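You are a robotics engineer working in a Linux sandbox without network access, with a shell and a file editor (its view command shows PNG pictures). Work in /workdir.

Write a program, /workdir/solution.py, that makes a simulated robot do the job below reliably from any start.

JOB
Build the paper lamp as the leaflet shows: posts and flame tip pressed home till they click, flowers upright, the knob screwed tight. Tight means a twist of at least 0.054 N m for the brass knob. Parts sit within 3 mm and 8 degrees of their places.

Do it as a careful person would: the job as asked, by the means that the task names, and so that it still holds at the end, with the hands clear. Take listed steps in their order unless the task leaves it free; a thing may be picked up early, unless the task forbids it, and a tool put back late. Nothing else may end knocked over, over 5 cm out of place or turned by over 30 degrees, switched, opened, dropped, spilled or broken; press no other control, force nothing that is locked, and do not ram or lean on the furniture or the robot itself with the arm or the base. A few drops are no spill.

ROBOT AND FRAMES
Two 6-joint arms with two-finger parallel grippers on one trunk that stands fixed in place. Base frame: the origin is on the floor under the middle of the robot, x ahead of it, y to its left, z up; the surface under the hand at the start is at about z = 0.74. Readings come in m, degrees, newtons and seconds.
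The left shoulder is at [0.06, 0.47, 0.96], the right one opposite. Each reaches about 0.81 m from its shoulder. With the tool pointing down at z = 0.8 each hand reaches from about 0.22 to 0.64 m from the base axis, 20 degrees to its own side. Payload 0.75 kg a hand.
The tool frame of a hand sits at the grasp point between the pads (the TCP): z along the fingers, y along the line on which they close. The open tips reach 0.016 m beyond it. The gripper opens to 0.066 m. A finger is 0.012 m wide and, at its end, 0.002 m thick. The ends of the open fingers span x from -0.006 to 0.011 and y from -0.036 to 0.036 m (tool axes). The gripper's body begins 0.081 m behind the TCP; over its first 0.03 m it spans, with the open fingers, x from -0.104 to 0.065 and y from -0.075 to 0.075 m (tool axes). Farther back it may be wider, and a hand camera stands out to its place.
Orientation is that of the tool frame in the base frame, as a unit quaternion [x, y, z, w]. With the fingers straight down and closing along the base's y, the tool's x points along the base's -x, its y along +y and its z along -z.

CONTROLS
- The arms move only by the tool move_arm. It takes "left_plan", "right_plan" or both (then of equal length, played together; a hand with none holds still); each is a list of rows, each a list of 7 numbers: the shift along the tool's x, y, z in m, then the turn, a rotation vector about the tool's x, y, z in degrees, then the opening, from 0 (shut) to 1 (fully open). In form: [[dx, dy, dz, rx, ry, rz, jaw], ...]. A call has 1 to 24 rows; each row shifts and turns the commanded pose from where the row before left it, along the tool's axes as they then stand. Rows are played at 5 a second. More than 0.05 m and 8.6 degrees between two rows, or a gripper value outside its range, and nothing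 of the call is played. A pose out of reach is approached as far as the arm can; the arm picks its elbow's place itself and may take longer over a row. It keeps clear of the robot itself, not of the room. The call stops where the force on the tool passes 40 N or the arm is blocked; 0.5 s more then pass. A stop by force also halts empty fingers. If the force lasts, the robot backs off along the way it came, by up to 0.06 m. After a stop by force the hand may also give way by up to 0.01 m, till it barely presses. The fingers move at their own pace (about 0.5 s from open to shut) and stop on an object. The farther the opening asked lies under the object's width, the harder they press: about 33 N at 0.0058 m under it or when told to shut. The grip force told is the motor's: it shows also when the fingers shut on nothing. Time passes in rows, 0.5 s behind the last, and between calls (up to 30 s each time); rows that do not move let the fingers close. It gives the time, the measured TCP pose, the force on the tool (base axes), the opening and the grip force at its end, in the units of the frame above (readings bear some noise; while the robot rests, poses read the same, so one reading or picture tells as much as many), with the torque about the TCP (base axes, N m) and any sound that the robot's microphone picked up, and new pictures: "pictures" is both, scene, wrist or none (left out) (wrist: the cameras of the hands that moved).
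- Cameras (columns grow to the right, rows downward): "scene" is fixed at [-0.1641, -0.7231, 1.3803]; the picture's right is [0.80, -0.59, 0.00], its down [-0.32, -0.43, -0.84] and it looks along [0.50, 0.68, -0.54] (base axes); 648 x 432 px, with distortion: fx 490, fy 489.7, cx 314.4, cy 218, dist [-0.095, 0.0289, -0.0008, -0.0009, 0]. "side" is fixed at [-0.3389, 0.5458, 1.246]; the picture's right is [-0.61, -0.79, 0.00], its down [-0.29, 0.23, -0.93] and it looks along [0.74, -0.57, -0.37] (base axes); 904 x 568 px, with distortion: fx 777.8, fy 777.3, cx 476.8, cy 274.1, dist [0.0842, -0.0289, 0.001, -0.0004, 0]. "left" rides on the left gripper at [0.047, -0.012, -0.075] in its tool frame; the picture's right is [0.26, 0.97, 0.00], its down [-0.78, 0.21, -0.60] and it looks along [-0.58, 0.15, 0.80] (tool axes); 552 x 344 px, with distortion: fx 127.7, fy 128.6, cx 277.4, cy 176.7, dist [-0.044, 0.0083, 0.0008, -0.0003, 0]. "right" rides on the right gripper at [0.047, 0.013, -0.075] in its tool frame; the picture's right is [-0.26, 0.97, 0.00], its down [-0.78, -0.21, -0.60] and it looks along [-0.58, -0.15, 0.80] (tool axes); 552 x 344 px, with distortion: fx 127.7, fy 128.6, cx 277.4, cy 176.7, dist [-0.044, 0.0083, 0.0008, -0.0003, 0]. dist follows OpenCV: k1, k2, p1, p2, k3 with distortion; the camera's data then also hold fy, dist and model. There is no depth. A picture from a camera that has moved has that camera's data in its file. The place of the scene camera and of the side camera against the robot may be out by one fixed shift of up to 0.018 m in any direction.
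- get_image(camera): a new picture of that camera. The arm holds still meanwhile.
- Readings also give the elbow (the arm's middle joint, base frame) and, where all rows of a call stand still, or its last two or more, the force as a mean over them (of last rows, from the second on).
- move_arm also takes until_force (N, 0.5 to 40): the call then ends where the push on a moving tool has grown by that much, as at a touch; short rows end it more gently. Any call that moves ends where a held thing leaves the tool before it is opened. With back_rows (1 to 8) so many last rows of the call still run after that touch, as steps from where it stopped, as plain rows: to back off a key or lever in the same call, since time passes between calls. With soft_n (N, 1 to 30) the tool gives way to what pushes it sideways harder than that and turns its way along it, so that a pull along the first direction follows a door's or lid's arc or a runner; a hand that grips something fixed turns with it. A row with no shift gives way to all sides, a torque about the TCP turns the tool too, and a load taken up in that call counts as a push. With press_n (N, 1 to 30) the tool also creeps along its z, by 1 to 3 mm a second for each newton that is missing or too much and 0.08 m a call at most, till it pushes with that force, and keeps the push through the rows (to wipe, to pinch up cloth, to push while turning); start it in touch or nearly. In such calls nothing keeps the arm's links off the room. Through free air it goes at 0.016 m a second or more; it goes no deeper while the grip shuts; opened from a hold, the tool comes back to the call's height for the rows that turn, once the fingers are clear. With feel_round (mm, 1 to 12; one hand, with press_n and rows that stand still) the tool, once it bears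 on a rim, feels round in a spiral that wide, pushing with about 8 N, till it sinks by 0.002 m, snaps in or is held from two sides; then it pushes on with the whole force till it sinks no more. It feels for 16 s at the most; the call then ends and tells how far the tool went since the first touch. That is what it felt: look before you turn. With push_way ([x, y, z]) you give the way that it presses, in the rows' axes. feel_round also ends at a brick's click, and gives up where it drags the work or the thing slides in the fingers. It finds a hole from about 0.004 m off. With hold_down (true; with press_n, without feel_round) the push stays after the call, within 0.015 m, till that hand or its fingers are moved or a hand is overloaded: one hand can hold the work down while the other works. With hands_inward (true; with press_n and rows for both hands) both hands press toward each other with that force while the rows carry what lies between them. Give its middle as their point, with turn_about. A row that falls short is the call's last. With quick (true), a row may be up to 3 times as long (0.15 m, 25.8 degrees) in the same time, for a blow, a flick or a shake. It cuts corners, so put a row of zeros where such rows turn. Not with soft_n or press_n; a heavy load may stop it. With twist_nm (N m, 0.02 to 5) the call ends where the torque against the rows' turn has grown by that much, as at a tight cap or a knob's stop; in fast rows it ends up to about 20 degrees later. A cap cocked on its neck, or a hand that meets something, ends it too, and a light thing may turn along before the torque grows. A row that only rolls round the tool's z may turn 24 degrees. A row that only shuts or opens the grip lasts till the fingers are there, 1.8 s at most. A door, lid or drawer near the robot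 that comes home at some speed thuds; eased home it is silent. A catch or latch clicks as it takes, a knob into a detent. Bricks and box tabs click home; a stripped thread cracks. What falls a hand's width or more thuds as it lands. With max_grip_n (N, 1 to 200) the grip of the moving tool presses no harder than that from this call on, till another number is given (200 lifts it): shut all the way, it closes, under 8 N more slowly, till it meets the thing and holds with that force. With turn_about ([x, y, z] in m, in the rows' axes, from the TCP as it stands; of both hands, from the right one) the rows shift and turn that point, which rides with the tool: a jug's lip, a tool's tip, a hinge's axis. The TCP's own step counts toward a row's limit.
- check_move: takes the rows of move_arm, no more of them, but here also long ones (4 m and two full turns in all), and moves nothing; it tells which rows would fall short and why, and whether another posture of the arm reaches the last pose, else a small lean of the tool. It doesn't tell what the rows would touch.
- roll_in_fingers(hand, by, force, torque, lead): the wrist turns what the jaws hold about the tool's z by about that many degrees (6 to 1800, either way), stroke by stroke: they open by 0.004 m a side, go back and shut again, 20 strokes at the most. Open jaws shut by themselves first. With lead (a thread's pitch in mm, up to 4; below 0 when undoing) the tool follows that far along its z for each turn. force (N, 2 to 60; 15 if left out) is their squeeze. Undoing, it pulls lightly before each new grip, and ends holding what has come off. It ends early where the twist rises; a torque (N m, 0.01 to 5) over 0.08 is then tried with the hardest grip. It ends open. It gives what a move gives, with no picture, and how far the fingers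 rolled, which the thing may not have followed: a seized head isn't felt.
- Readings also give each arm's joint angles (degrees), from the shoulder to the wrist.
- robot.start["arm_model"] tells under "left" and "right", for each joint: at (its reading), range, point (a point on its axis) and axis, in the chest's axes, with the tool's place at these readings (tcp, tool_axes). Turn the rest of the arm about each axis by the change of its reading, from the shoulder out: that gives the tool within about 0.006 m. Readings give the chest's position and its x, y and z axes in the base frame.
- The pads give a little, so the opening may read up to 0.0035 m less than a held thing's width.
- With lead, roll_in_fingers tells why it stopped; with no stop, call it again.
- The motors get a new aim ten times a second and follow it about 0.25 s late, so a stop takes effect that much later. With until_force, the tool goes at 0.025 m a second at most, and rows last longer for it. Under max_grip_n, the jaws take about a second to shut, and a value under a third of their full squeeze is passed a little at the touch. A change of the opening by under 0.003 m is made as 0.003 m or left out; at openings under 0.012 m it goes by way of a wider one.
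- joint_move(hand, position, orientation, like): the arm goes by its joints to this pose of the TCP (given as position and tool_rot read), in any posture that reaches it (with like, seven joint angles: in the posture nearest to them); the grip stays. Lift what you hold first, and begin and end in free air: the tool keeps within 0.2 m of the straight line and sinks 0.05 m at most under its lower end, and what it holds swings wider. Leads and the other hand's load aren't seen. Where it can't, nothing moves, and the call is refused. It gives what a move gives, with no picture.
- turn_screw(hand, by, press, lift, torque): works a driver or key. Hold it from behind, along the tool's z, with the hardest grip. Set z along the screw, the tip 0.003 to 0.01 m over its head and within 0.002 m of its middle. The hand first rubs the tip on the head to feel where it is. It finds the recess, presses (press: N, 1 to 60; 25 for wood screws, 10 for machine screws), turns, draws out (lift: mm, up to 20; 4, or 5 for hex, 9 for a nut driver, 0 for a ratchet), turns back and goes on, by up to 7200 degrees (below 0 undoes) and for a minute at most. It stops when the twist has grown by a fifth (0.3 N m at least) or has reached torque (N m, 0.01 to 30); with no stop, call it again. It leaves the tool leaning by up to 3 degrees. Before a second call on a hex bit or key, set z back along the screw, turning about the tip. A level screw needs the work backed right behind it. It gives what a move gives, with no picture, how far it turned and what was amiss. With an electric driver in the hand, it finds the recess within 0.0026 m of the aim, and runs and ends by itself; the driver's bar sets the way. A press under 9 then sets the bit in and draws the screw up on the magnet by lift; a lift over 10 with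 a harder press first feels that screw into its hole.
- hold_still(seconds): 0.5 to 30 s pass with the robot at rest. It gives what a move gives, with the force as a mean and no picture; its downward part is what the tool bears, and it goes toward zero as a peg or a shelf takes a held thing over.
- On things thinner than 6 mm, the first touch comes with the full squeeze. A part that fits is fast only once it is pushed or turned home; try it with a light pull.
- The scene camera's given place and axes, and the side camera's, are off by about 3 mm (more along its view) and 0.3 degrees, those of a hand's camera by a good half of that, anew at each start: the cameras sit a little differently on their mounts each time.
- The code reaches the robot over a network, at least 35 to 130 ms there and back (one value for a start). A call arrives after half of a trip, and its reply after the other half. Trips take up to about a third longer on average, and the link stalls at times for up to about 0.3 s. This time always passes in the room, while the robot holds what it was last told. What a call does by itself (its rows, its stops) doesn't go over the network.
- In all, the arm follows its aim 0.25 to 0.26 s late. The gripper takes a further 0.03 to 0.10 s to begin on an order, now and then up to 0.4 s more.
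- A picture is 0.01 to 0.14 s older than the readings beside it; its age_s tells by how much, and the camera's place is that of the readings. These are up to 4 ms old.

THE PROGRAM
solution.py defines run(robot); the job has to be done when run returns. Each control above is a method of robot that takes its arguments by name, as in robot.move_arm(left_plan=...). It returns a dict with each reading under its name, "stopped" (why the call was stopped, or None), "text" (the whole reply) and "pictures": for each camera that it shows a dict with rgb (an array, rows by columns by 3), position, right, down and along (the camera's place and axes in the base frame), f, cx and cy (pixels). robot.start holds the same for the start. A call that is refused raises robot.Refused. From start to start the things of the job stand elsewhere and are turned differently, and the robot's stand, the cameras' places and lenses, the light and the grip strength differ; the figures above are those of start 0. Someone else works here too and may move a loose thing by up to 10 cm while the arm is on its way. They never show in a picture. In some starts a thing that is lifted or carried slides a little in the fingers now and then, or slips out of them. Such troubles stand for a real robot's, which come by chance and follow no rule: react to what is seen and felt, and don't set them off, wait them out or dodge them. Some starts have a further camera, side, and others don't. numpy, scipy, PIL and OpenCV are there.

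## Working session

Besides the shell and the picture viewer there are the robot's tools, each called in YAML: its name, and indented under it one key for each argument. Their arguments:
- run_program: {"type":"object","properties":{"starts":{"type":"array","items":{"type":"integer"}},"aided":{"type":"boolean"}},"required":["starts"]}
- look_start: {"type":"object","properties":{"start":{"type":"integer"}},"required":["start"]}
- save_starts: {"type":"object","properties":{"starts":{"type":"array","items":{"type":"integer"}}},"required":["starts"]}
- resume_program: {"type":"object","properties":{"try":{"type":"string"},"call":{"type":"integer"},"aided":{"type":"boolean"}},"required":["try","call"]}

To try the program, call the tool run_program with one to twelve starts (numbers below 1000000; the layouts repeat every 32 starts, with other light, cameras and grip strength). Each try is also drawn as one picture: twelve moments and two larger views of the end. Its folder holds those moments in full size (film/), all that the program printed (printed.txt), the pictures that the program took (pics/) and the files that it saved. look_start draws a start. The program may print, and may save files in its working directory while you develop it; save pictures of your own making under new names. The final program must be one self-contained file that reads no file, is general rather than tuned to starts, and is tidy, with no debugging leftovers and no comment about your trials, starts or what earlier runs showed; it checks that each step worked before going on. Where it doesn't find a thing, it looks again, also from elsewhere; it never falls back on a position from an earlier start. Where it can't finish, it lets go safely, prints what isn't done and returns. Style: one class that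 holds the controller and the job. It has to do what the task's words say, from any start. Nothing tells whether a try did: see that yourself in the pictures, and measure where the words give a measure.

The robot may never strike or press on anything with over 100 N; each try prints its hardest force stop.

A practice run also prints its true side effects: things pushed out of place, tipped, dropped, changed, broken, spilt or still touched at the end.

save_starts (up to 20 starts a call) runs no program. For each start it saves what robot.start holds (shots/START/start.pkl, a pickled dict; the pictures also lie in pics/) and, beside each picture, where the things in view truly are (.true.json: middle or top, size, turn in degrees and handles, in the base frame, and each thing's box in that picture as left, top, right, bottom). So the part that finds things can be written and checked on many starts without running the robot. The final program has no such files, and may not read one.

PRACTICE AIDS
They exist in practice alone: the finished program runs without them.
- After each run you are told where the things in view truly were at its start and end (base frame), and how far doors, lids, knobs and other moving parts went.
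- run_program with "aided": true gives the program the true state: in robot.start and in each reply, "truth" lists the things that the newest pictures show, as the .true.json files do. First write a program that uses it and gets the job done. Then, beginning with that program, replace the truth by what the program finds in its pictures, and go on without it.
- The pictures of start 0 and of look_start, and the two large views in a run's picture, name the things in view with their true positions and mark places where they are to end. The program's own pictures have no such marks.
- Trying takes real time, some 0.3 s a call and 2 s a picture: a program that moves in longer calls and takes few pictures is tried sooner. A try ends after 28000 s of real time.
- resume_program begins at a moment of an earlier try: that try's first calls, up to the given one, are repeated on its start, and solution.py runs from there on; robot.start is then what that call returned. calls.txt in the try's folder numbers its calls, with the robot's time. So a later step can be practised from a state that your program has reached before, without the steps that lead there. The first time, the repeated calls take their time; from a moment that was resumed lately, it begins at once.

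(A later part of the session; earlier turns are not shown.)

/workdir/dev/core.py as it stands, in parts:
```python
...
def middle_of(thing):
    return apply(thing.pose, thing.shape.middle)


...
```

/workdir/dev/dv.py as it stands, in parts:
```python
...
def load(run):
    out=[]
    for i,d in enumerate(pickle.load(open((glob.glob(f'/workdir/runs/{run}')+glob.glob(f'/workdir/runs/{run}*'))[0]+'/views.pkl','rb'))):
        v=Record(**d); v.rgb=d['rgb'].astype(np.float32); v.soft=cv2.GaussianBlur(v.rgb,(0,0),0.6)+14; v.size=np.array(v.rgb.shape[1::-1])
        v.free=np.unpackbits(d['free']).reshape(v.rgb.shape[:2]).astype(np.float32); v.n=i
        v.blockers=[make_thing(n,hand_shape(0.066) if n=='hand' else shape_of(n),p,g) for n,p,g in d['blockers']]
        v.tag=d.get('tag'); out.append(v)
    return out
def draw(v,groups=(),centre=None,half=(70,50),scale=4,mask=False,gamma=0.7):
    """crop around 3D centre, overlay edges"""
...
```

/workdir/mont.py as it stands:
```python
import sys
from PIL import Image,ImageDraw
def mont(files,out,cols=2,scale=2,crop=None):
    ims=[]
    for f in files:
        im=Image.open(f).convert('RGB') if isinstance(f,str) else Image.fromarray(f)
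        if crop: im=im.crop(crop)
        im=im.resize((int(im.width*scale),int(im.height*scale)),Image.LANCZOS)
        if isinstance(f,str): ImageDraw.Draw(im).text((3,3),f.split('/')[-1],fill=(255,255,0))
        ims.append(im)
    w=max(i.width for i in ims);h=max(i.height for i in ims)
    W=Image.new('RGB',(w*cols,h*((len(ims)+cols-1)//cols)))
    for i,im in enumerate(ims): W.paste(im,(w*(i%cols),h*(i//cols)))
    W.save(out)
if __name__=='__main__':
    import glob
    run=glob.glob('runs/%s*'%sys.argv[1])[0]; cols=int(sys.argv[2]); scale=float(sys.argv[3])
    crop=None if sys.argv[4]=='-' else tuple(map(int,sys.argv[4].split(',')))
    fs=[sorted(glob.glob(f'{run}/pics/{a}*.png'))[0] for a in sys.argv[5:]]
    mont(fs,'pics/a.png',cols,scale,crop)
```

run_program:
  starts: [0,3,6,7,10,16,17,19]

```text
start 0: the program ran to its end; ended at 269 s after 201 calls; force stops 0; side effects: none; picture: runs/030_start0/film.png
truly, at the start (base frame, m): battery candle middle [0.251, 0.036, 0.77], turned -8.0 degrees; paper pane middle [0.435, 0.135, 0.815], turned 0.0 degrees; paper pane middle [0.435, 0.183, 0.815], turned 0.0 degrees; paper pane middle [0.435, 0.231, 0.815], turned 0.0 degrees; paper pane middle [0.435, 0.279, 0.815], turned 0.0 degrees; lattice lid middle [0.431, -0.398, 0.758], turned 153.0 degrees; flame tip middle [0.267, 0.219, 0.757], turned 14.0 degrees; grooved post middle [0.295, -0.189, 0.766], turned -151.0 degrees; grooved post middle [0.343, -0.189, 0.766], turned -151.0 degrees; grooved post middle [0.391, -0.189, 0.766], turned -151.0 degrees; grooved post middle [0.439, -0.189, 0.766], turned -151.0 degrees; brass knob middle [0.395, 0.351, 0.759], turned 153.0 degrees; lamp base middle [0.42, 0.0, 0.762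], turned -90.0 degrees; grey craft board middle [0.385, 0.0, 0.758], turned -90.0 degrees; calculator clear button middle [0.541, 0.19, 0.756], slid to -0.0 (shut 0.0, open 0.002); calculator zero button middle [0.541, 0.163, 0.756], slid to -0.0 (shut 0.0, open 0.002)
truly, at the end (base frame, m): battery candle middle [0.42, 0.0, 0.795], turned -76.0 degrees; paper pane middle [0.435, 0.135, 0.815], turned 0.0 degrees; paper pane middle [0.435, 0.183, 0.815], turned 0.0 degrees; paper pane middle [0.435, 0.231, 0.815], turned 0.0 degrees; paper pane middle [0.435, 0.279, 0.815], turned 0.0 degrees; lattice lid middle [0.431, -0.398, 0.758], turned 153.0 degrees; flame tip middle [0.428, 0.0, 0.833], turned 152.0 degrees; grooved post middle [0.295, -0.189, 0.766], turned -154.0 degrees; grooved post middle [0.343, -0.189, 0.766], turned -154.0 degrees; grooved post middle [0.391, -0.189, 0.766], turned -154.0 degrees; grooved post middle [0.439, -0.189, 0.766], turned -154.0 degrees; brass knob middle [0.395, 0.351, 0.759], turned 153.0 degrees; wind-up radio crank middle [0.435, 0.517, 0.839], turned to -0.0 degrees (shut 0.0, open 360.0); washers drawer middle [0.381, -0.704, 1.083], slid to 0.0 (shut 0.0, open 0.095); spares drawer middle [0.381, -0.704, 1.024], slid to 0.0 (shut 0.0, open 0.095); cells drawer middle [0.381, -0.704, 1.142], slid to -0.0 (shut 0.0, open 0.095)
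truly, parts that move: calculator clear button slides from 0 (shut) to 2 (open) mm: -0 at the start, -0 to -0 on the way, -0 at the end; calculator zero button slides from 0 (shut) to 2 (open) mm: -0 at the start, -0 to -0 on the way, -0 at the end; wind-up radio crank turns from 0 (shut) to 360 (open) degrees: -0 at the start, -0 to -0 on the way, -0 at the end; wind-up radio mode switch slides from 0 (shut) to 16 (open) mm: 0 at the start, 0 to 0 on the way, 0 at the end; spares drawer slides from 0 (shut) to 95 (open) mm: 0 at the start, 0 to 0 on the way, 0 at the end; calculator equals button slides from 0 (shut) to 2 (open) mm: -0 at the start, -0 to -0 on the way, -0 at the end; calculator plus button slides from 0 (shut) to 2 (open) mm: -0 at the start, -0 to -0 on the way, -0 at the end; washers drawer slides from 0 (shut) to 95 (open) mm: 0 at the start, 0 to 0 on the way, 0 at the end
Trouble: the flame does not sit in its place.
Trouble: the flame is not where it was.
Trouble: the flame is not where it was.
Trouble: the flame is not where it was.
Trouble: the flame is not where it was.
Trouble: the flame is not where it was.
GAVE UP the flame is not where it was

start 3: the program ran to its end; ended at 1108 s after 892 calls; force stops 0; side effects: none; picture: runs/030_start3/film.png
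truly, at the start (base frame, m): battery candle middle [0.301, -0.099, 0.77], turned 165.0 degrees; paper pane middle [0.485, 0.085, 0.815], turned 0.0 degrees; paper pane middle [0.485, 0.133, 0.815], turned 0.0 degrees; paper pane middle [0.485, 0.181, 0.815], turned 0.0 degrees; paper pane middle [0.485, 0.229, 0.815], turned 0.0 degrees; lattice lid middle [0.464, -0.416, 0.758], turned 71.0 degrees; flame tip middle [0.323, 0.203, 0.757], turned 121.0 degrees; grooved post middle [0.345, -0.239, 0.766], turned -149.0 degrees; grooved post middle [0.393, -0.239, 0.766], turned -149.0 degrees; grooved post middle [0.441, -0.239, 0.766], turned -149.0 degrees; grooved post middle [0.489, -0.239, 0.766], turned -149.0 degrees; brass knob middle [0.404, 0.158, 0.759], turned -106.0 degrees; lamp base middle [0.47, -0.05, 0.762], turned -90.0 degrees; grey craft board middle [0.435, -0.05, 0.758], turned -90.0 degrees; lamp leaflet middle [0.668, -0.327, 0.873], turned -90.0 degrees; calculator clear button middle [0.591, 0.141, 0.756], slid to -0.0 (shut 0.0, open 0.002)
truly, at the end (base frame, m): battery candle middle [0.472, -0.05, 0.795], turned 22.0 degrees; paper pane middle [0.472, 0.0, 0.835], turned -1.0 degrees; paper pane middle [0.521, -0.049, 0.835], turned -90.0 degrees; paper pane middle [0.471, -0.1, 0.835], turned 180.0 degrees; paper pane middle [0.422, -0.049, 0.835], turned -91.0 degrees; lattice lid middle [0.471, -0.049, 0.912], turned 89.0 degrees; flame tip middle [0.472, -0.05, 0.83], turned 140.0 degrees; grooved post middle [0.421, -0.099, 0.834], turned 1.0 degrees; grooved post middle [0.522, 0.0, 0.834], turned 0.0 degrees; grooved post middle [0.521, -0.1, 0.834], turned 90.0 degrees; grooved post middle [0.422, 0.001, 0.834], turned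 1.0 degrees; brass knob middle [0.471, -0.049, 0.924], turned 173.0 degrees; wind-up radio crank middle [0.492, 0.456, 0.839], turned to -0.0 degrees (shut 0.0, open 360.0); bunch of keys middle [0.396, 0.531, 0.743], turned 2.0 degrees; wind-up radio middle [0.497, 0.488, 0.782], turned -99.0 degrees; spares drawer middle [0.431, -0.754, 1.024], slid to 0.0 (shut 0.0, open 0.095)
truly, parts that move: calculator clear button slides from 0 (shut) to 2 (open) mm: -0 at the start, -0 to -0 on the way, -0 at the end; wind-up radio crank turns from 0 (shut) to 360 (open) degrees: -0 at the start, -0 to -0 on the way, -0 at the end; spares drawer slides from 0 (shut) to 95 (open) mm: 0 at the start, 0 to 0 on the way, 0 at the end; top desk drawer slides from 0 (shut) to 364 (open) mm: 0 at the start, 0 to 0 on the way, 0 at the end; calculator plus button slides from 0 (shut) to 2 (open) mm: -0 at the start, -0 to -0 on the way, -0 at the end; calculator equals button slides from 0 (shut) to 2 (open) mm: -0 at the start, -0 to -0 on the way, -0 at the end; calculator zero button slides from 0 (shut) to 2 (open) mm: -0 at the start, -0 to -0 on the way, -0 at the end; wind-up radio mode switch slides from 0 (shut) to 16 (open) mm: 0 at the start, 0 to 0 on the way, 0 at the end
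The knob is tight, with about 0.19 N m.

start 6: the program ran to its end; ended at 621 s after 526 calls; force stops 0; side effects: an pane3 is still touched; picture: runs/030_start6/film.png
truly, at the start (base frame, m): battery candle middle [0.429, 0.036, 0.773], turned 14.0 degrees; paper pane middle [0.585, 0.035, 0.815], turned 0.0 degrees; paper pane middle [0.585, 0.083, 0.815], turned 0.0 degrees; paper pane middle [0.585, 0.131, 0.815], turned 0.0 degrees; paper pane middle [0.585, 0.179, 0.815], turned 0.0 degrees; lattice lid middle [0.563, -0.533, 0.758], turned -95.0 degrees; flame tip middle [0.51, 0.187, 0.757], turned 49.0 degrees; grooved post middle [0.445, -0.289, 0.766], turned -144.0 degrees; grooved post middle [0.493, -0.289, 0.766], turned -144.0 degrees; grooved post middle [0.541, -0.289, 0.766], turned -144.0 degrees; grooved post middle [0.589, -0.289, 0.766], turned -144.0 degrees; brass knob middle [0.433, 0.129, 0.759], turned -108.0 degrees; grey craft board middle [0.535, -0.1, 0.758], turned -90.0 degrees; lamp base middle [0.57, -0.1, 0.762], turned -90.0 degrees; calculator clear button middle [0.691, 0.091, 0.756], slid to -0.0 (shut 0.0, open 0.002); bunch of keys middle [0.501, 0.473, 0.743], turned -5.0 degrees
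truly, at the end (base frame, m): battery candle middle [0.486, -0.133, 0.795], turned -6.0 degrees; paper pane middle [0.491, -0.084, 0.835], turned 174.0 degrees; paper pane middle [0.536, -0.139, 0.835], turned -96.0 degrees; paper pane middle [0.478, -0.184, 0.983], turned 174.0 degrees; paper pane middle [0.585, 0.179, 0.815], turned 0.0 degrees; lattice lid middle [0.563, -0.533, 0.758], turned -95.0 degrees; flame tip middle [0.486, -0.133, 0.83], turned -155.0 degrees; grooved post middle [0.431, -0.178, 0.834], turned 84.0 degrees; grooved post middle [0.541, -0.089, 0.834], turned 84.0 degrees; grooved post middle [0.531, -0.188, 0.834], turned 83.0 degrees; grooved post middle [0.442, -0.079, 0.834], turned -6.0 degrees; brass knob middle [0.455, 0.051, 0.759], turned -107.0 degrees; lamp base middle [0.486, -0.133, 0.762], turned -96.0 degrees; grey craft board middle [0.535, -0.1, 0.758], turned -90.0 degrees; lamp leaflet middle [0.779, -0.33, 0.873], turned -90.0 degrees; bunch of keys middle [0.501, 0.473, 0.743], turned -5.0 degrees
truly, parts that move: calculator clear button slides from 0 (shut) to 2 (open) mm: -0 at the start, -0 to -0 on the way, -0 at the end; right pencil drawer slides from 0 (shut) to 300 (open) mm: 0 at the start, 0 to 0 on the way, 0 at the end; spares drawer slides from 0 (shut) to 95 (open) mm: 0 at the start, 0 to 0 on the way, 0 at the end; top desk drawer slides from 0 (shut) to 364 (open) mm: 0 at the start, 0 to 0 on the way, 0 at the end; calculator plus button slides from 0 (shut) to 2 (open) mm: -0 at the start, -0 to -0 on the way, -0 at the end; calculator zero button slides from 0 (shut) to 2 (open) mm: -0 at the start, -0 to -0 on the way, -0 at the end; calculator equals button slides from 0 (shut) to 2 (open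) mm: -0 at the start, -0 to -0 on the way, -0 at the end; wind-up radio crank turns from 0 (shut) to 360 (open) degrees: -0 at the start, -0 to -0 on the way, -0 at the end
Trouble: the other hand cannot watch the pane.
Trouble: the other hand cannot watch the pane.
Trouble: the other hand cannot watch the pane.
Trouble: the other hand cannot watch the pane.
Trouble: the other hand cannot watch the pane.
Trouble: the other hand cannot watch the pane.
GAVE UP the other hand cannot watch the pane

start 7: the program ran to its end; ended at 1170 s after 937 calls; force stops 0; side effects: none; picture: runs/030_start7/film.png
truly, at the start (base frame, m): battery candle middle [0.363, -0.031, 0.773], turned -81.0 degrees; paper pane middle [0.485, 0.135, 0.815], turned 0.0 degrees; paper pane middle [0.485, 0.183, 0.815], turned 0.0 degrees; paper pane middle [0.485, 0.231, 0.815], turned 0.0 degrees; paper pane middle [0.485, 0.279, 0.815], turned 0.0 degrees; lattice lid middle [0.494, -0.421, 0.758], turned 78.0 degrees; flame tip middle [0.384, 0.212, 0.757], turned 47.0 degrees; grooved post middle [0.345, -0.189, 0.766], turned -147.0 degrees; grooved post middle [0.393, -0.189, 0.766], turned -147.0 degrees; grooved post middle [0.441, -0.189, 0.766], turned -147.0 degrees; grooved post middle [0.489, -0.189, 0.766], turned -147.0 degrees; brass knob middle [0.316, 0.248, 0.759], turned -168.0 degrees; lamp base middle [0.47, 0.0, 0.762], turned -90.0 degrees; grey craft board middle [0.435, 0.0, 0.758], turned -90.0 degrees
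truly, at the end (base frame, m): battery candle middle [0.473, -0.005, 0.795], turned -45.0 degrees; paper pane middle [0.476, 0.045, 0.835], turned -3.0 degrees; paper pane middle [0.523, -0.008, 0.835], turned -93.0 degrees; paper pane middle [0.471, -0.056, 0.835], turned 177.0 degrees; paper pane middle [0.424, -0.004, 0.835], turned -93.0 degrees; lattice lid middle [0.473, -0.006, 0.912], turned 86.0 degrees; flame tip middle [0.473, -0.005, 0.83], turned 135.0 degrees; grooved post middle [0.421, -0.053, 0.834], turned -2.0 degrees; grooved post middle [0.526, 0.041, 0.834], turned 176.0 degrees; grooved post middle [0.426, 0.047, 0.834], turned -3.0 degrees; grooved post middle [0.52, -0.058, 0.834], turned 87.0 degrees; brass knob middle [0.473, -0.006, 0.924], turned -70.0 degrees; washers drawer middle [0.431, -0.704, 1.083], slid to 0.0 (shut 0.0, open 0.095); spares drawer middle [0.431, -0.704, 1.024], slid to 0.0 (shut 0.0, open 0.095); cells drawer middle [0.431, -0.704, 1.142], slid to -0.0 (shut 0.0, open 0.095); wind-up radio crank middle [0.504, 0.517, 0.839], turned to -0.0 degrees (shut 0.0, open 360.0)
truly, parts that move: wind-up radio crank turns from 0 (shut) to 360 (open) degrees: -0 at the start, -0 to -0 on the way, -0 at the end; wind-up radio mode switch slides from 0 (shut) to 16 (open) mm: 0 at the start, 0 to 0 on the way, 0 at the end; right pencil drawer slides from 0 (shut) to 300 (open) mm: 0 at the start, 0 to 0 on the way, 0 at the end; spares drawer slides from 0 (shut) to 95 (open) mm: 0 at the start, 0 to 0 on the way, 0 at the end; calculator plus button slides from 0 (shut) to 2 (open) mm: -0 at the start, -0 to -0 on the way, -0 at the end; washers drawer slides from 0 (shut) to 95 (open) mm: 0 at the start, 0 to 0 on the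 way, 0 at the end; cells drawer slides from 0 (shut) to 95 (open) mm: -0 at the start, -0 to -0 on the way, -0 at the end; calculator zero button slides from 0 (shut) to 2 (open) mm: -0 at the start, -0 to -0 on the way, -0 at the end
Trouble: the right arm stopped: stopped in row 3 (right hand): the held thing left the tool; the commanded pose is now the measured one.
Trouble: the right arm stopped: stopped in row 3 (right hand): the held thing left the tool; the commanded pose is now the measured one.
The knob is tight, with about 0.17 N m.

start 10: the program ran to its end; ended at 1149 s after 997 calls; force stops 0; side effects: an pane4 is still touched; picture: runs/030_start10/film.png
truly, at the start (base frame, m): battery candle middle [0.394, 0.108, 0.769], turned -147.0 degrees; paper pane middle [0.585, 0.035, 0.815], turned 0.0 degrees; paper pane middle [0.585, 0.083, 0.815], turned 0.0 degrees; paper pane middle [0.585, 0.131, 0.815], turned 0.0 degrees; paper pane middle [0.585, 0.179, 0.815], turned 0.0 degrees; lattice lid middle [0.571, -0.532, 0.758], turned -38.0 degrees; flame tip middle [0.494, 0.129, 0.757], turned 71.0 degrees; grooved post middle [0.445, -0.289, 0.766], turned -147.0 degrees; grooved post middle [0.493, -0.289, 0.766], turned -147.0 degrees; grooved post middle [0.541, -0.289, 0.766], turned -147.0 degrees; grooved post middle [0.589, -0.289, 0.766], turned -147.0 degrees; brass knob middle [0.453, 0.222, 0.759], turned -174.0 degrees; grey craft board middle [0.535, -0.1, 0.758], turned -90.0 degrees; lamp base middle [0.57, -0.1, 0.762], turned -90.0 degrees; wind-up radio crank middle [0.608, 0.403, 0.839], turned to -0.0 degrees (shut 0.0, open 360.0); calculator clear button middle [0.691, 0.09, 0.756], slid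 to -0.0 (shut 0.0, open 0.002)
truly, at the end (base frame, m): battery candle middle [0.486, -0.129, 0.795], turned 170.0 degrees; paper pane middle [0.536, -0.066, 0.835], turned -180.0 degrees; paper pane middle [0.586, -0.116, 0.835], turned -90.0 degrees; paper pane middle [0.535, -0.166, 0.835], turned -180.0 degrees; paper pane middle [0.489, -0.115, 1.0], turned -92.0 degrees; lattice lid middle [0.571, -0.532, 0.758], turned -38.0 degrees; flame tip middle [0.486, -0.129, 0.829], turned 149.0 degrees; grooved post middle [0.486, -0.166, 0.834], turned 89.0 degrees; grooved post middle [0.586, -0.066, 0.834], turned 0.0 degrees; grooved post middle [0.586, -0.166, 0.834], turned 89.0 degrees; grooved post middle [0.486, -0.066, 0.834], turned 0.0 degrees; brass knob middle [0.457, 0.049, 0.759], turned -114.0 degrees; lamp base middle [0.536, -0.116, 0.762], turned -90.0 degrees; grey craft board middle [0.535, -0.1, 0.758], turned -90.0 degrees; calculator plus button middle [0.691, 0.009, 0.756], slid to -0.0 (shut 0.0, open 0.002); calculator equals button middle [0.691, 0.036, 0.756], slid to -0.0 (shut 0.0, open 0.002)
truly, parts that move: wind-up radio crank turns from 0 (shut) to 360 (open) degrees: -0 at the start, -0 to -0 on the way, -0 at the end; calculator clear button slides from 0 (shut) to 2 (open) mm: -0 at the start, -0 to -0 on the way, -0 at the end; right pencil drawer slides from 0 (shut) to 300 (open) mm: 0 at the start, 0 to 0 on the way, 0 at the end; spares drawer slides from 0 (shut) to 95 (open) mm: 0 at the start, 0 to 0 on the way, 0 at the end; top desk drawer slides from 0 (shut) to 364 (open) mm: 0 at the start, 0 to 0 on the way, 0 at the end; calculator plus button slides from 0 (shut) to 2 (open) mm: -0 at the start, -0 to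 -0 on the way, -0 at the end; calculator zero button slides from 0 (shut) to 2 (open) mm: -0 at the start, -0 to -0 on the way, -0 at the end; wind-up radio mode switch slides from 0 (shut) to 16 (open) mm: 0 at the start, 0 to 0 on the way, 0 at the end
Trouble: the lamp is not where it was.
Trouble: the pane jams in its grooves.
Trouble: the pane jams in its grooves.
Trouble: the pane jams in its grooves.
Trouble: the pane jams in its grooves.
Trouble: the pane jams in its grooves.
Trouble: the pane jams in its grooves.
GAVE UP the pane jams in its grooves

start 16: the program ran to its end; ended at 969 s after 795 calls; force stops 0; side effects: none; picture: runs/030_start16/film.png
truly, at the start (base frame, m): battery candle middle [0.251, -0.004, 0.769], turned 154.0 degrees; paper pane middle [0.435, 0.185, 0.815], turned 0.0 degrees; paper pane middle [0.435, 0.233, 0.815], turned 0.0 degrees; paper pane middle [0.435, 0.281, 0.815], turned 0.0 degrees; paper pane middle [0.435, 0.329, 0.815], turned 0.0 degrees; lattice lid middle [0.411, -0.391, 0.758], turned 172.0 degrees; flame tip middle [0.31, 0.274, 0.757], turned -34.0 degrees; grooved post middle [0.295, -0.139, 0.766], turned -147.0 degrees; grooved post middle [0.343, -0.139, 0.766], turned -147.0 degrees; grooved post middle [0.391, -0.139, 0.766], turned -147.0 degrees; grooved post middle [0.439, -0.139, 0.766], turned -147.0 degrees; brass knob middle [0.284, 0.128, 0.759], turned -105.0 degrees; lamp base middle [0.42, 0.05, 0.762], turned -90.0 degrees; grey craft board middle [0.385, 0.05, 0.758], turned -90.0 degrees; calculator clear button middle [0.541, 0.241, 0.756], slid to -0.0 (shut 0.0, open 0.002); calculator zero button middle [0.541, 0.214, 0.756], slid to -0.0 (shut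 0.0, open 0.002)
truly, at the end (base frame, m): battery candle middle [0.415, 0.059, 0.795], turned 76.0 degrees; paper pane middle [0.414, 0.109, 0.835], turned 1.0 degrees; paper pane middle [0.435, 0.196, 0.827], turned 0.0 degrees; paper pane middle [0.43, 0.291, 0.815], turned 0.0 degrees; paper pane middle [0.43, 0.339, 0.815], turned 0.0 degrees; lattice lid middle [0.409, -0.382, 0.758], turned 172.0 degrees; flame tip middle [0.415, 0.059, 0.83], turned -137.0 degrees; grooved post middle [0.464, 0.11, 0.834], turned 91.0 degrees; grooved post middle [0.465, 0.01, 0.834], turned 90.0 degrees; grooved post middle [0.366, 0.009, 0.834], turned 1.0 degrees; grooved post middle [0.364, 0.109, 0.834], turned -180.0 degrees; brass knob middle [0.28, 0.137, 0.759], turned -105.0 degrees; washers drawer middle [0.381, -0.654, 1.083], slid to 0.0 (shut 0.0, open 0.095); spares drawer middle [0.381, -0.654, 1.024], slid to 0.0 (shut 0.0, open 0.095); cells drawer middle [0.381, -0.654, 1.142], slid to -0.0 (shut 0.0, open 0.095); fuses drawer middle [0.51, -0.654, 1.083], slid to -0.0 (shut 0.0, open 0.095)
truly, parts that move: calculator clear button slides from 0 (shut) to 2 (open) mm: -0 at the start, -0 to -0 on the way, -0 at the end; calculator zero button slides from 0 (shut) to 2 (open) mm: -0 at the start, -0 to -0 on the way, -0 at the end; wind-up radio crank turns from 0 (shut) to 360 (open) degrees: -0 at the start, -0 to -0 on the way, -0 at the end; calculator plus button slides from 0 (shut) to 2 (open) mm: -0 at the start, -0 to -0 on the way, -0 at the end; cash box middle dial turns from 0 (shut) to 324 (open) degrees: 0 at the start, 0 to 0 on the way, 0 at the end; spares drawer slides from 0 (shut) to 95 (open) mm: 0 at the start, 0 to 0 on the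 way, 0 at the end; calculator equals button slides from 0 (shut) to 2 (open) mm: -0 at the start, -0 to -0 on the way, -0 at the end; washers drawer slides from 0 (shut) to 95 (open) mm: 0 at the start, 0 to 0 on the way, 0 at the end
Trouble: the post 1 does not find its seat.
Trouble: the lamp is not where it was.
Trouble: the base is not to be found.
Trouble: the base is not to be found.
Trouble: the base is not to be found.
Trouble: the base is not to be found.
Trouble: the base is not to be found.
GAVE UP the base is not to be found

start 17: the program ran to its end; ended at 752 s after 627 calls; force stops 0; side effects: none; picture: runs/030_start17/film.png
truly, at the start (base frame, m): battery candle middle [0.348, -0.025, 0.769], turned -63.0 degrees; paper pane middle [0.535, 0.085, 0.815], turned 0.0 degrees; paper pane middle [0.535, 0.133, 0.815], turned 0.0 degrees; paper pane middle [0.535, 0.181, 0.815], turned 0.0 degrees; paper pane middle [0.535, 0.229, 0.815], turned 0.0 degrees; lattice lid middle [0.471, -0.461, 0.758], turned 133.0 degrees; flame tip middle [0.446, 0.305, 0.757], turned 132.0 degrees; grooved post middle [0.395, -0.239, 0.766], turned -145.0 degrees; grooved post middle [0.443, -0.239, 0.766], turned -145.0 degrees; grooved post middle [0.491, -0.239, 0.766], turned -145.0 degrees; grooved post middle [0.539, -0.239, 0.766], turned -145.0 degrees; brass knob middle [0.421, 0.047, 0.759], turned -150.0 degrees; grey craft board middle [0.485, -0.05, 0.758], turned -90.0 degrees; lamp base middle [0.52, -0.05, 0.762], turned -90.0 degrees; calculator clear button middle [0.641, 0.14, 0.756], slid to -0.0 (shut 0.0, open 0.002); calculator zero button middle [0.641, 0.113, 0.756], slid to -0.0 (shut 0.0, open 0.002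)
truly, at the end (base frame, m): battery candle middle [0.437, -0.019, 0.795], turned -148.0 degrees; paper pane middle [0.433, 0.031, 0.835], turned 6.0 degrees; paper pane middle [0.487, -0.014, 0.835], turned -84.0 degrees; paper pane middle [0.443, -0.068, 0.835], turned -174.0 degrees; paper pane middle [0.388, -0.024, 0.835], turned -84.0 degrees; lattice lid middle [0.438, -0.019, 0.912], turned 96.0 degrees; flame tip middle [0.437, -0.019, 0.829], turned -123.0 degrees; grooved post middle [0.393, -0.073, 0.834], turned 96.0 degrees; grooved post middle [0.482, 0.037, 0.834], turned 7.0 degrees; grooved post middle [0.493, -0.063, 0.834], turned 95.0 degrees; grooved post middle [0.383, 0.026, 0.834], turned 7.0 degrees; brass knob middle [0.416, 0.06, 0.759], turned -172.0 degrees; bunch of keys middle [0.43, 0.554, 0.743], turned 13.0 degrees; wind-up radio crank middle [0.559, 0.534, 0.839], turned to -0.0 degrees (shut 0.0, open 360.0); washers drawer middle [0.481, -0.754, 1.083], slid to 0.0 (shut 0.0, open 0.095); spares drawer middle [0.481, -0.754, 1.024], slid to 0.0 (shut 0.0, open 0.095)
truly, parts that move: calculator clear button slides from 0 (shut) to 2 (open) mm: -0 at the start, -0 to -0 on the way, -0 at the end; calculator zero button slides from 0 (shut) to 2 (open) mm: -0 at the start, -0 to -0 on the way, -0 at the end; wind-up radio crank turns from 0 (shut) to 360 (open) degrees: -0 at the start, -0 to -0 on the way, -0 at the end; right pencil drawer slides from 0 (shut) to 300 (open) mm: 0 at the start, 0 to 0 on the way, 0 at the end; spares drawer slides from 0 (shut) to 95 (open) mm: 0 at the start, 0 to 0 on the way, 0 at the end; calculator plus button slides from 0 (shut) to 2 (open) mm: -0 at the start, -0 to -0 on the way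, -0 at the end; wind-up radio mode switch slides from 0 (shut) to 16 (open) mm: 0 at the start, 0 to 0 on the way, 0 at the end; washers drawer slides from 0 (shut) to 95 (open) mm: 0 at the start, 0 to 0 on the way, 0 at the end
Trouble: the knob is out of reach.
Trouble: the knob is out of reach.
Trouble: the knob is out of reach.
Trouble: the knob is out of reach.
Trouble: the knob is out of reach.
Trouble: the knob is out of reach.
GAVE UP the knob is out of reach

start 19: the program ran to its end; ended at 1351 s after 1092 calls; force stops 1, the hardest at 40 N; side effects: none; picture: runs/030_start19/film.png
truly, at the start (base frame, m): battery candle middle [0.284, 0.119, 0.773], turned -171.0 degrees; paper pane middle [0.435, 0.035, 0.815], turned 0.0 degrees; paper pane middle [0.435, 0.083, 0.815], turned 0.0 degrees; paper pane middle [0.435, 0.131, 0.815], turned 0.0 degrees; paper pane middle [0.435, 0.179, 0.815], turned 0.0 degrees; lattice lid middle [0.358, -0.533, 0.758], turned 151.0 degrees; flame tip middle [0.418, 0.245, 0.757], turned 54.0 degrees; grooved post middle [0.295, -0.289, 0.766], turned -139.0 degrees; grooved post middle [0.343, -0.289, 0.766], turned -139.0 degrees; grooved post middle [0.391, -0.289, 0.766], turned -139.0 degrees; grooved post middle [0.439, -0.289, 0.766], turned -139.0 degrees; brass knob middle [0.313, 0.248, 0.759], turned 162.0 degrees; lamp base middle [0.42, -0.1, 0.762], turned -90.0 degrees; grey craft board middle [0.385, -0.1, 0.758], turned -90.0 degrees; calculator equals button middle [0.541, 0.036, 0.756], slid to -0.0 (shut 0.0, open 0.002); calculator minus button middle [0.566, 0.009, 0.756], slid to -0.0 (shut 0.0, open 0.002)
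truly, at the end (base frame, m): battery candle middle [0.422, -0.1, 0.795], turned -153.0 degrees; paper pane middle [0.423, -0.05, 0.835], turned -1.0 degrees; paper pane middle [0.472, -0.1, 0.835], turned -91.0 degrees; paper pane middle [0.422, -0.15, 0.835], turned 179.0 degrees; paper pane middle [0.373, -0.098, 0.835], turned -91.0 degrees; lattice lid middle [0.422, -0.099, 0.912], turned 88.0 degrees; flame tip middle [0.422, -0.1, 0.83], turned 159.0 degrees; grooved post middle [0.373, -0.049, 0.834], turned 0.0 degrees; grooved post middle [0.372, -0.149, 0.834], turned 0.0 degrees; grooved post middle [0.473, -0.05, 0.834], turned 89.0 degrees; grooved post middle [0.472, -0.15, 0.834], turned 89.0 degrees; brass knob middle [0.422, -0.099, 0.924], turned 60.0 degrees; wind-up radio crank middle [0.461, 0.48, 0.839], turned to -0.0 degrees (shut 0.0, open 360.0); bunch of keys middle [0.31, 0.51, 0.743], turned -9.0 degrees; wind-up radio mode switch middle [0.425, 0.485, 0.771], slid to 0.0 (shut 0.0, open 0.016); wind-up radio middle [0.456, 0.513, 0.782], turned -81.0 degrees
truly, parts that move: calculator equals button slides from 0 (shut) to 2 (open) mm: -0 at the start, -0 to -0 on the way, -0 at the end; calculator minus button slides from 0 (shut) to 2 (open) mm: -0 at the start, -0 to -0 on the way, -0 at the end; wind-up radio crank turns from 0 (shut) to 360 (open) degrees: -0 at the start, -0 to -0 on the way, -0 at the end; spares drawer slides from 0 (shut) to 95 (open) mm: 0 at the start, 0 to 0 on the way, 0 at the end; calculator plus button slides from 0 (shut) to 2 (open) mm: -0 at the start, -0 to -0 on the way, -0 at the end; washers drawer slides from 0 (shut) to 95 (open) mm: 0 at the start, 0 to 0 on the way, 0 at the end; calculator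 zero button slides from 0 (shut) to 2 (open) mm: -0 at the start, -0 to -0 on the way, -0 at the end; calculator clear button slides from 0 (shut) to 2 (open) mm: -0 at the start, -0 to -0 on the way, -0 at the end
Trouble: the right arm stopped: stopped in row 9 (right hand): the force on the tool passed its limit at 40 N (the readings are from after the stop); the commanded pose is now the measured one.
The knob is tight, with about 0.16 N m.
```

```bash
cd /workdir; sed -n '/SAVED 02/,$p' runs/030_start0/log.txt | cut -c9-150 | sed 's/  */ /g' | grep -v " lamp " | sed 's/ sure \[.*//' | head -90
```

```text
#67] SAVED 02 67
#72] look 19 left
#75] look 20 left
#75] confirm flame 1.0 0.84 [ 0.86 -3.29 -0.48]
#75] relay flame [-115.00 287.46 755.98] 1.46 0.93
#79] look 21 left
#79] take flame 1.0 80 [-0.28 -0.00 -0.02]
#83] gripped 0.0163 33.3 [ 1.21 -0.06 -1.07]
#85] look 22 left
#85] grip 0.95 0.95 [ 0.10 0.00 -0.30]
#88] look 23 left
#88] grip 0.69 0.84 [ 0.08 -0.00 -0.23]
#96] look 24 left
#99] look 25 left
#99] confirm flame 0.97 0.82 [-0.53 0.87 -1.25]
#99] route flame 1.03 left left 50.0 50.0
#105] look 26 left
#105] take flame 1.0 67 [ 0.17 0.31 -0.04]
#108] gripped 0.0163 32.8 [-1.13 -0.51 0.57]
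#110] look 27 left
#110] grip 0.86 0.86 [ 0.11 -0.13 0.16]
#115] look 28 left
#115] grip 0.97 0.97 [ 0.14 -0.13 0.23]
#117] lower [ 0.42 -0.22 -0.00] [0.2, -2.7, 3.4]
#118] look 29 left
#118] grip 0.91 0.91 [ 0.14 -0.08 0.35]
#120] lower [ 1.59 0.14 2.52] [0.5, -3.6, 4.5]
#121] look 30 left
#121] grip 0.9 0.9 [ 0.16 -0.06 0.39]
#122] in [ 1.35 -0.02 8.42]
#123] press 4 [ 1.04 0.19 8.47] [-1.6, 5.7, 4.5]
#124] press 7 [ 0.79 0.39 8.25] [2.7, -3.7, 8.7]
#125] press 10 [ 0.86 0.30 8.15] [-2.0, 7.0, 12.1]
#126] press 13 [ 3.79 1.84 5.90] [0.7, 2.4, 14.0]
#127] press 16 [ 4.09 2.28 4.27] [4.5, -7.4, 17.0]
#128] press 19 [ 3.42 2.74 0.54] [5.1, -5.2, 20.0]
#129] press 22 [ 3.83 1.73 -0.07] [-1.5, 6.2, 24.1]
#130] press 25 [ 1.75 1.06 -5.41] [-2.2, 6.1, 24.6]
#135] look 31 left
#138] look 32 left
#138] misfit flame 0.72 85 [ 1.43 0.02 4.75] [ 1.20 -0.71 0.00] [ 0.42 0.17 0.11 0.46 0.82]
#141] look 33 left
#141] misfit flame 0.44 53 [ 1.11 -0.14 4.23] [-0.17 -0.73 0.00] [ 0.39 0.58 0.21 0.74 0.79]
#146] look 34 left
#146] misfit flame 0.48 41 [ 1.22 0.06 4.20] [ 0.05 -0.93 -0.00] [ 0.50 0.48 0.16 0.92 0.89]
#146] TROUBLE the flame does not sit in its place
#148] look 35 left
#151] look 36 left
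#151] confirm flame 0.57 0.76 [ 3.20 0.47 -0.24]
#151] route flame 0.7 right right 50.0 50.0
#157] look 37 right
#157] take flame 0.4 23 [ 1.22 2.94 0.17]
#157] TROUBLE the flame is not where it was
#162] look 38 left
#165] look 39 left
#165] confirm flame 0.61 0.73 [ 1.38 0.49 -0.91]
#165] route flame 0.71 left left 50.0 50.0
#169] look 40 left
#169] take flame 0.41 23 [ 0.86 0.75 0.01]
#169] TROUBLE the flame is not where it was
#172] look 41 left
#175] look 42 left
#175] confirm flame 0.64 0.7 [-0.36 -0.10 -0.42]
#175] route flame 0.7 left left 50.0 50.0
#179] look 43 left
#179] take flame 0.36 23 [-0.54 0.62 -0.08]
#179] TROUBLE the flame is not where it was
#182] look 44 left
#185] look 45 left
#185] confirm flame 0.62 0.69 [ 0.05 -0.05 -0.07]
#185] route flame 0.7 left left 50.0 50.0
#189] look 46 left
#189] take flame 0.3 17 [ 0.68 1.05 0.01]
#189] TROUBLE the flame is not where it was
#192] look 47 left
#195] look 48 left
#195] confirm flame 0.69 0.64 [ 0.37 -0.04 -0.85]
#195] route flame 0.85 left left 50.0 50.0
#199] look 49 left
#199] take flame 0.32 20 [-0.73 0.84 -0.08]
#199] TROUBLE the flame is not where it was
#199] GAVE UP the flame is not where it was Traceback (most recent call last):
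solution.py", line 2108, in run
ot globals().get('RESUME'): j.build()
 ~~~~~~~^^
solution.py", line 2014, in build
.persist(self.install, self.next_part(kind, seat), seat)
~~~~~~~~^^^^^^^^^^^^^^^^^^^^^^^^^^^^^^^^^^^^^^^^^^^^^^^^
solution.py", line 2002, in persist
e Stuck(reason) from None
```

```bash
cd /workdir && sed -n '/SAVED 03/,/SAVED 04/p' runs/030_start10/log.txt | cut -c9-170 | sed 's/  */ /g' | sed 's/ sure \[.*//' | head -70
```

```text
#138] SAVED 03 138
#138] sites [ 27.41 25.24 28.88 46.57 6.53 6.90 9.69 5.78 6.14 6.86]
#143] look 31 left
#146] look 32 left
#146] confirm knob 0.9 0.92 [-0.18 0.53 -1.28]
#152] look 33 right
#152] take candle 0.91 115 [-0.54 0.38 -0.02]
#155] gripped 0.0365 29.1 [ 0.48 0.21 -0.46]
#158] look 34 right
#158] lamp 0.7 398 [-23.86 -10.96 747.76] -0.22 [ 0.03 0.02 0.29 0.65 0.74 0.05]
#158] drag [-1.30 -0.90 3.04]
#161] look 35 right
#161] lamp 0.36 225 [-47.04 -15.70 747.89] -0.35 [ 0.06 0.03 0.46 0.75 0.91 0.09]
#161] lamp 0.45 299 [-41.60 -15.86 747.82] -0.33 [ 0.02 0.01 0.38 0.77 0.84 0.04]
#161] lamp 0.45 298 [-41.58 -15.85 747.82] -0.33 [ 0.14 0.08 0.38 0.77 0.83 0.22]
#161] lamp 0.65 437 [-34.39 -15.71 747.68] -0.25 [ 0.01 0.01 0.33 0.75 0.72 0.02]
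#161] lamp 0.66 438 [-34.39 -15.70 747.67] -0.25 [ 0.08 0.08 0.33 0.74 0.71 0.15]
#161] drag [-18.81 -4.14 6.71]
#164] look 36 right
#164] lamp 0.13 80 [-69.93 -19.19 747.95] -0.11 [ 0.11 0.10 0.69 0.94 0.97 0.23]
#164] lamp 0.25 168 [-62.77 -15.72 747.89] -0.6 [ 0.04 0.03 0.60 0.85 0.96 0.07]
#164] TROUBLE the lamp is not where it was
#170] look 37 right
#173] look 38 right
#178] look 39 right
#178] sighting base 0.86 0.66 [-34.36 -16.02 762.37]
#183] look 40 right
#186] look 41 right
#186] confirm base 0.79 0.81 [ 0.13 0.57 -0.31]
#186] sites [ 4.23 25.32 29.45 46.97 6.00 6.51 9.57 5.20 5.65 6.53]
#191] look 42 left
#194] look 43 left
#194] confirm knob 0.87 0.85 [ 1.68 0.97 1.12]
#194] relay knob [-115.00 150.00 748.00] 0.56 1.29
#197] look 44 left
#197] take knob 0.78 92 [ 0.09 0.52 -0.09]
#201] gripped 0.0265 28.4 [ 1.02 0.92 -0.35]
#203] look 45 left
#203] grip 0.64 0.74 [ 0.10 -0.07 0.10]
#206] look 46 left
#206] grip 0.7 0.75 [ 0.08 -0.01 0.08]
#214] look 47 left
#217] look 48 left
#217] confirm knob 0.79 0.87 [-0.96 -0.99 -1.47]
#217] route post 1 0.54 right right 55.0 55.0
#223] look 49 right
#223] take post 1 0.89 522 [ 0.44 -0.50 -0.20]
#226] gripped 0.0151 28.8 [ 1.48 0.39 0.24]
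#228] look 50 right
#228] grip 0.75 0.75 [-0.16 0.40 -0.07]
#233] look 51 right
#233] lamp 0.75 511 [-34.56 -15.79 748.10] -0.17 [ 0.11 0.12 0.45 0.77 0.79 0.16]
#233] grip 0.75 0.75 [-0.29 0.22 -0.17]
#235] lower [-3.70 -0.79 -0.96] [-3.0, -0.6, 3.0]
#236] look 52 right
#236] lamp 0.78 515 [-34.37 -15.56 748.00] -0.29 [ 0.11 0.11 0.47 0.77 0.81 0.16]
#236] grip 0.77 0.77 [-0.17 0.17 -0.13]
#238] lower [ 1.10 0.83 1.83] [1.9, 0.3, 3.2]
#239] slide [ 0.41 0.27 9.90] [-11.4, -3.4, 3.6]
#240] look 53 right
#240] lamp 0.79 500 [-34.50 -15.56 747.94] -0.24 [ 0.10 0.11 0.45 0.76 0.82 0.16]
#240] grip 0.75 0.85 [ 0.14 -0.02 -0.03]
#242] in [ 0.15 0.14 2.15]
#243] press 4 [-0.54 -0.62 1.48] [-2.6, 1.5, 4.8]
#244] press 7 [ 1.78 0.17 1.26] [-8.4, -3.1, 12.0]
#245] press 10 [ 1.39 0.67 1.37] [7.2, 2.4, 4.5]
#246] !! move_arm None ['heard: snap']
#246] press 13 [ 0.49 0.28 0.07] [-7.1, -1.6, 19.6]
#250] SAVED 04 250
```

```bash
cd /workdir/dev && cat > shf.py <<'E'
# shf.py run name half scale cols n.. : crops round a named thing; suffix r = raw
from dv import *
run,name=sys.argv[1:3]; h=int(sys.argv[3]); sc=float(sys.argv[4]); cols=int(sys.argv[5]); V=load(run); ims=[]
for a in sys.argv[6:]:
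    v=V[int(a.rstrip('r'))]; th=[b for b in v.blockers if b.name==name][:1]
    ims.append(draw(v,[] if a.endswith('r') else [th],middle_of(th[0]),(h,int(h*0.8)),sc))
mont(ims,'/workdir/pics/a.png',cols,1)
E
python3 shf.py 030_start0 flame 32 6 4 28r 29r 30r 30 31r 32r 33r 34r 35r 36r 37r 40r; grep -h "lower\| in \[\|press\|snap\|route flame" ../runs/030_start{3,6,7,10,16,17,19}/log.txt | awk '/route flame/{f=1} f{print} /snap/{f=0}' | cut -c9-100 | sed 's/  */ /g; s/\] \[.*/]/' | head -70
```

```text
#76] route flame 1.15 left left 50.0 50.0
#90] lower [-0.07 1.11 -2.73]
#93] lower [-0.16 0.85 1.62]
#95] in [ 0.33 -0.34 6.97]
#96] press 4 [ 0.13 -0.08 6.73]
#97] press 7 [ 0.03 0.13 6.25]
#98] press 10 [-0.26 0.21 4.65]
#99] press 13 [-0.34 0.28 3.58]
#100] !! move_arm None ['heard: snap']
#101] route flame 2.16 right right 50.0 50.0
#119] lower [-0.59 -1.05 -1.43]
#122] lower [ 0.60 -0.13 1.99]
#124] in [ 0.30 0.00 7.35]
#125] press 4 [-0.19 -0.40 7.22]
#126] press 7 [ 0.42 -0.15 5.81]
#127] press 10 [ 0.01 -0.38 4.62]
#128] press 13 [ 0.01 -0.45 4.12]
#129] press 16 [ 0.41 -0.24 3.27]
#130] !! move_arm None ['heard: snap']
#77] route flame 1.15 left left 50.0 50.0
#93] lower [ 0.78 -0.46 -0.29]
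#96] lower [ 0.22 -0.42 1.60]
#98] in [-0.07 -0.06 6.41]
#99] press 4 [-0.07 0.06 5.79]
#100] press 7 [-0.36 0.31 4.55]
#101] press 10 [-0.07 0.23 3.83]
#102] !! move_arm None ['heard: snap']
#102] route flame 1.94 right right 50.0 50.0
#122] lower [-2.79 -1.84 -4.28]
#125] lower [ 2.35 0.19 3.48]
#127] in [ 2.30 0.11 8.92]
#128] press 4 [-0.71 -0.72 8.77]
#129] press 7 [-0.32 -0.52 7.26]
#130] press 10 [ 0.54 -0.12 6.46]
#131] press 13 [-1.05 -1.43 6.74]
#132] press 16 [-0.97 -0.69 4.54]
#133] press 19 [-0.65 -0.58 3.75]
#134] !! move_arm None ['heard: snap']
#104] route flame 1.08 left left 50.0 50.0
#123] lower [ 0.94 1.58 -1.31]
#126] lower [ 1.51 -2.09 4.40]
#131] in [ 1.88 -1.41 7.41]
#132] press 4 [-0.44 0.56 8.33]
#133] press 7 [ 0.58 -0.02 7.53]
#134] press 10 [ 0.96 -0.29 7.32]
#135] press 13 [ 1.23 -1.08 3.17]
#136] press 16 [ 1.23 -1.08 2.07]
#137] !! move_arm None ['heard: snap']
#105] route flame 1.22 right right 50.0 50.0
#123] lower [-0.81 -1.14 -0.64]
#126] lower [-0.22 -0.58 2.04]
#128] in [ 0.46 0.58 7.16]
#129] press 4 [-0.83 -1.03 7.34]
#130] press 7 [ 0.28 0.41 6.17]
#131] press 10 [ 0.47 0.63 5.66]
#132] press 13 [ 0.24 0.27 5.37]
#133] press 16 [ 0.06 -0.06 5.38]
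#134] press 19 [ 0.32 0.18 3.33]
#135] !! move_arm None ['heard: snap']
#102] route flame 1.25 left left 50.0 50.0
#120] lower [ 0.02 0.49 -2.11]
#123] lower [-0.00 -0.80 2.79]
#125] in [ 0.27 -0.92 7.91]
#126] press 4 [-0.79 0.50 8.21]
#127] press 7 [-0.81 -0.29 6.68]
#128] press 10 [-0.68 -0.83 5.45]
#129] press 13 [-0.71 -0.94 4.53]
#130] press 16 [-1.18 0.58 5.15]
#131] press 19 [-3.17 1.44 2.12]
#132] press 22 [-2.98 1.18 1.74]
```

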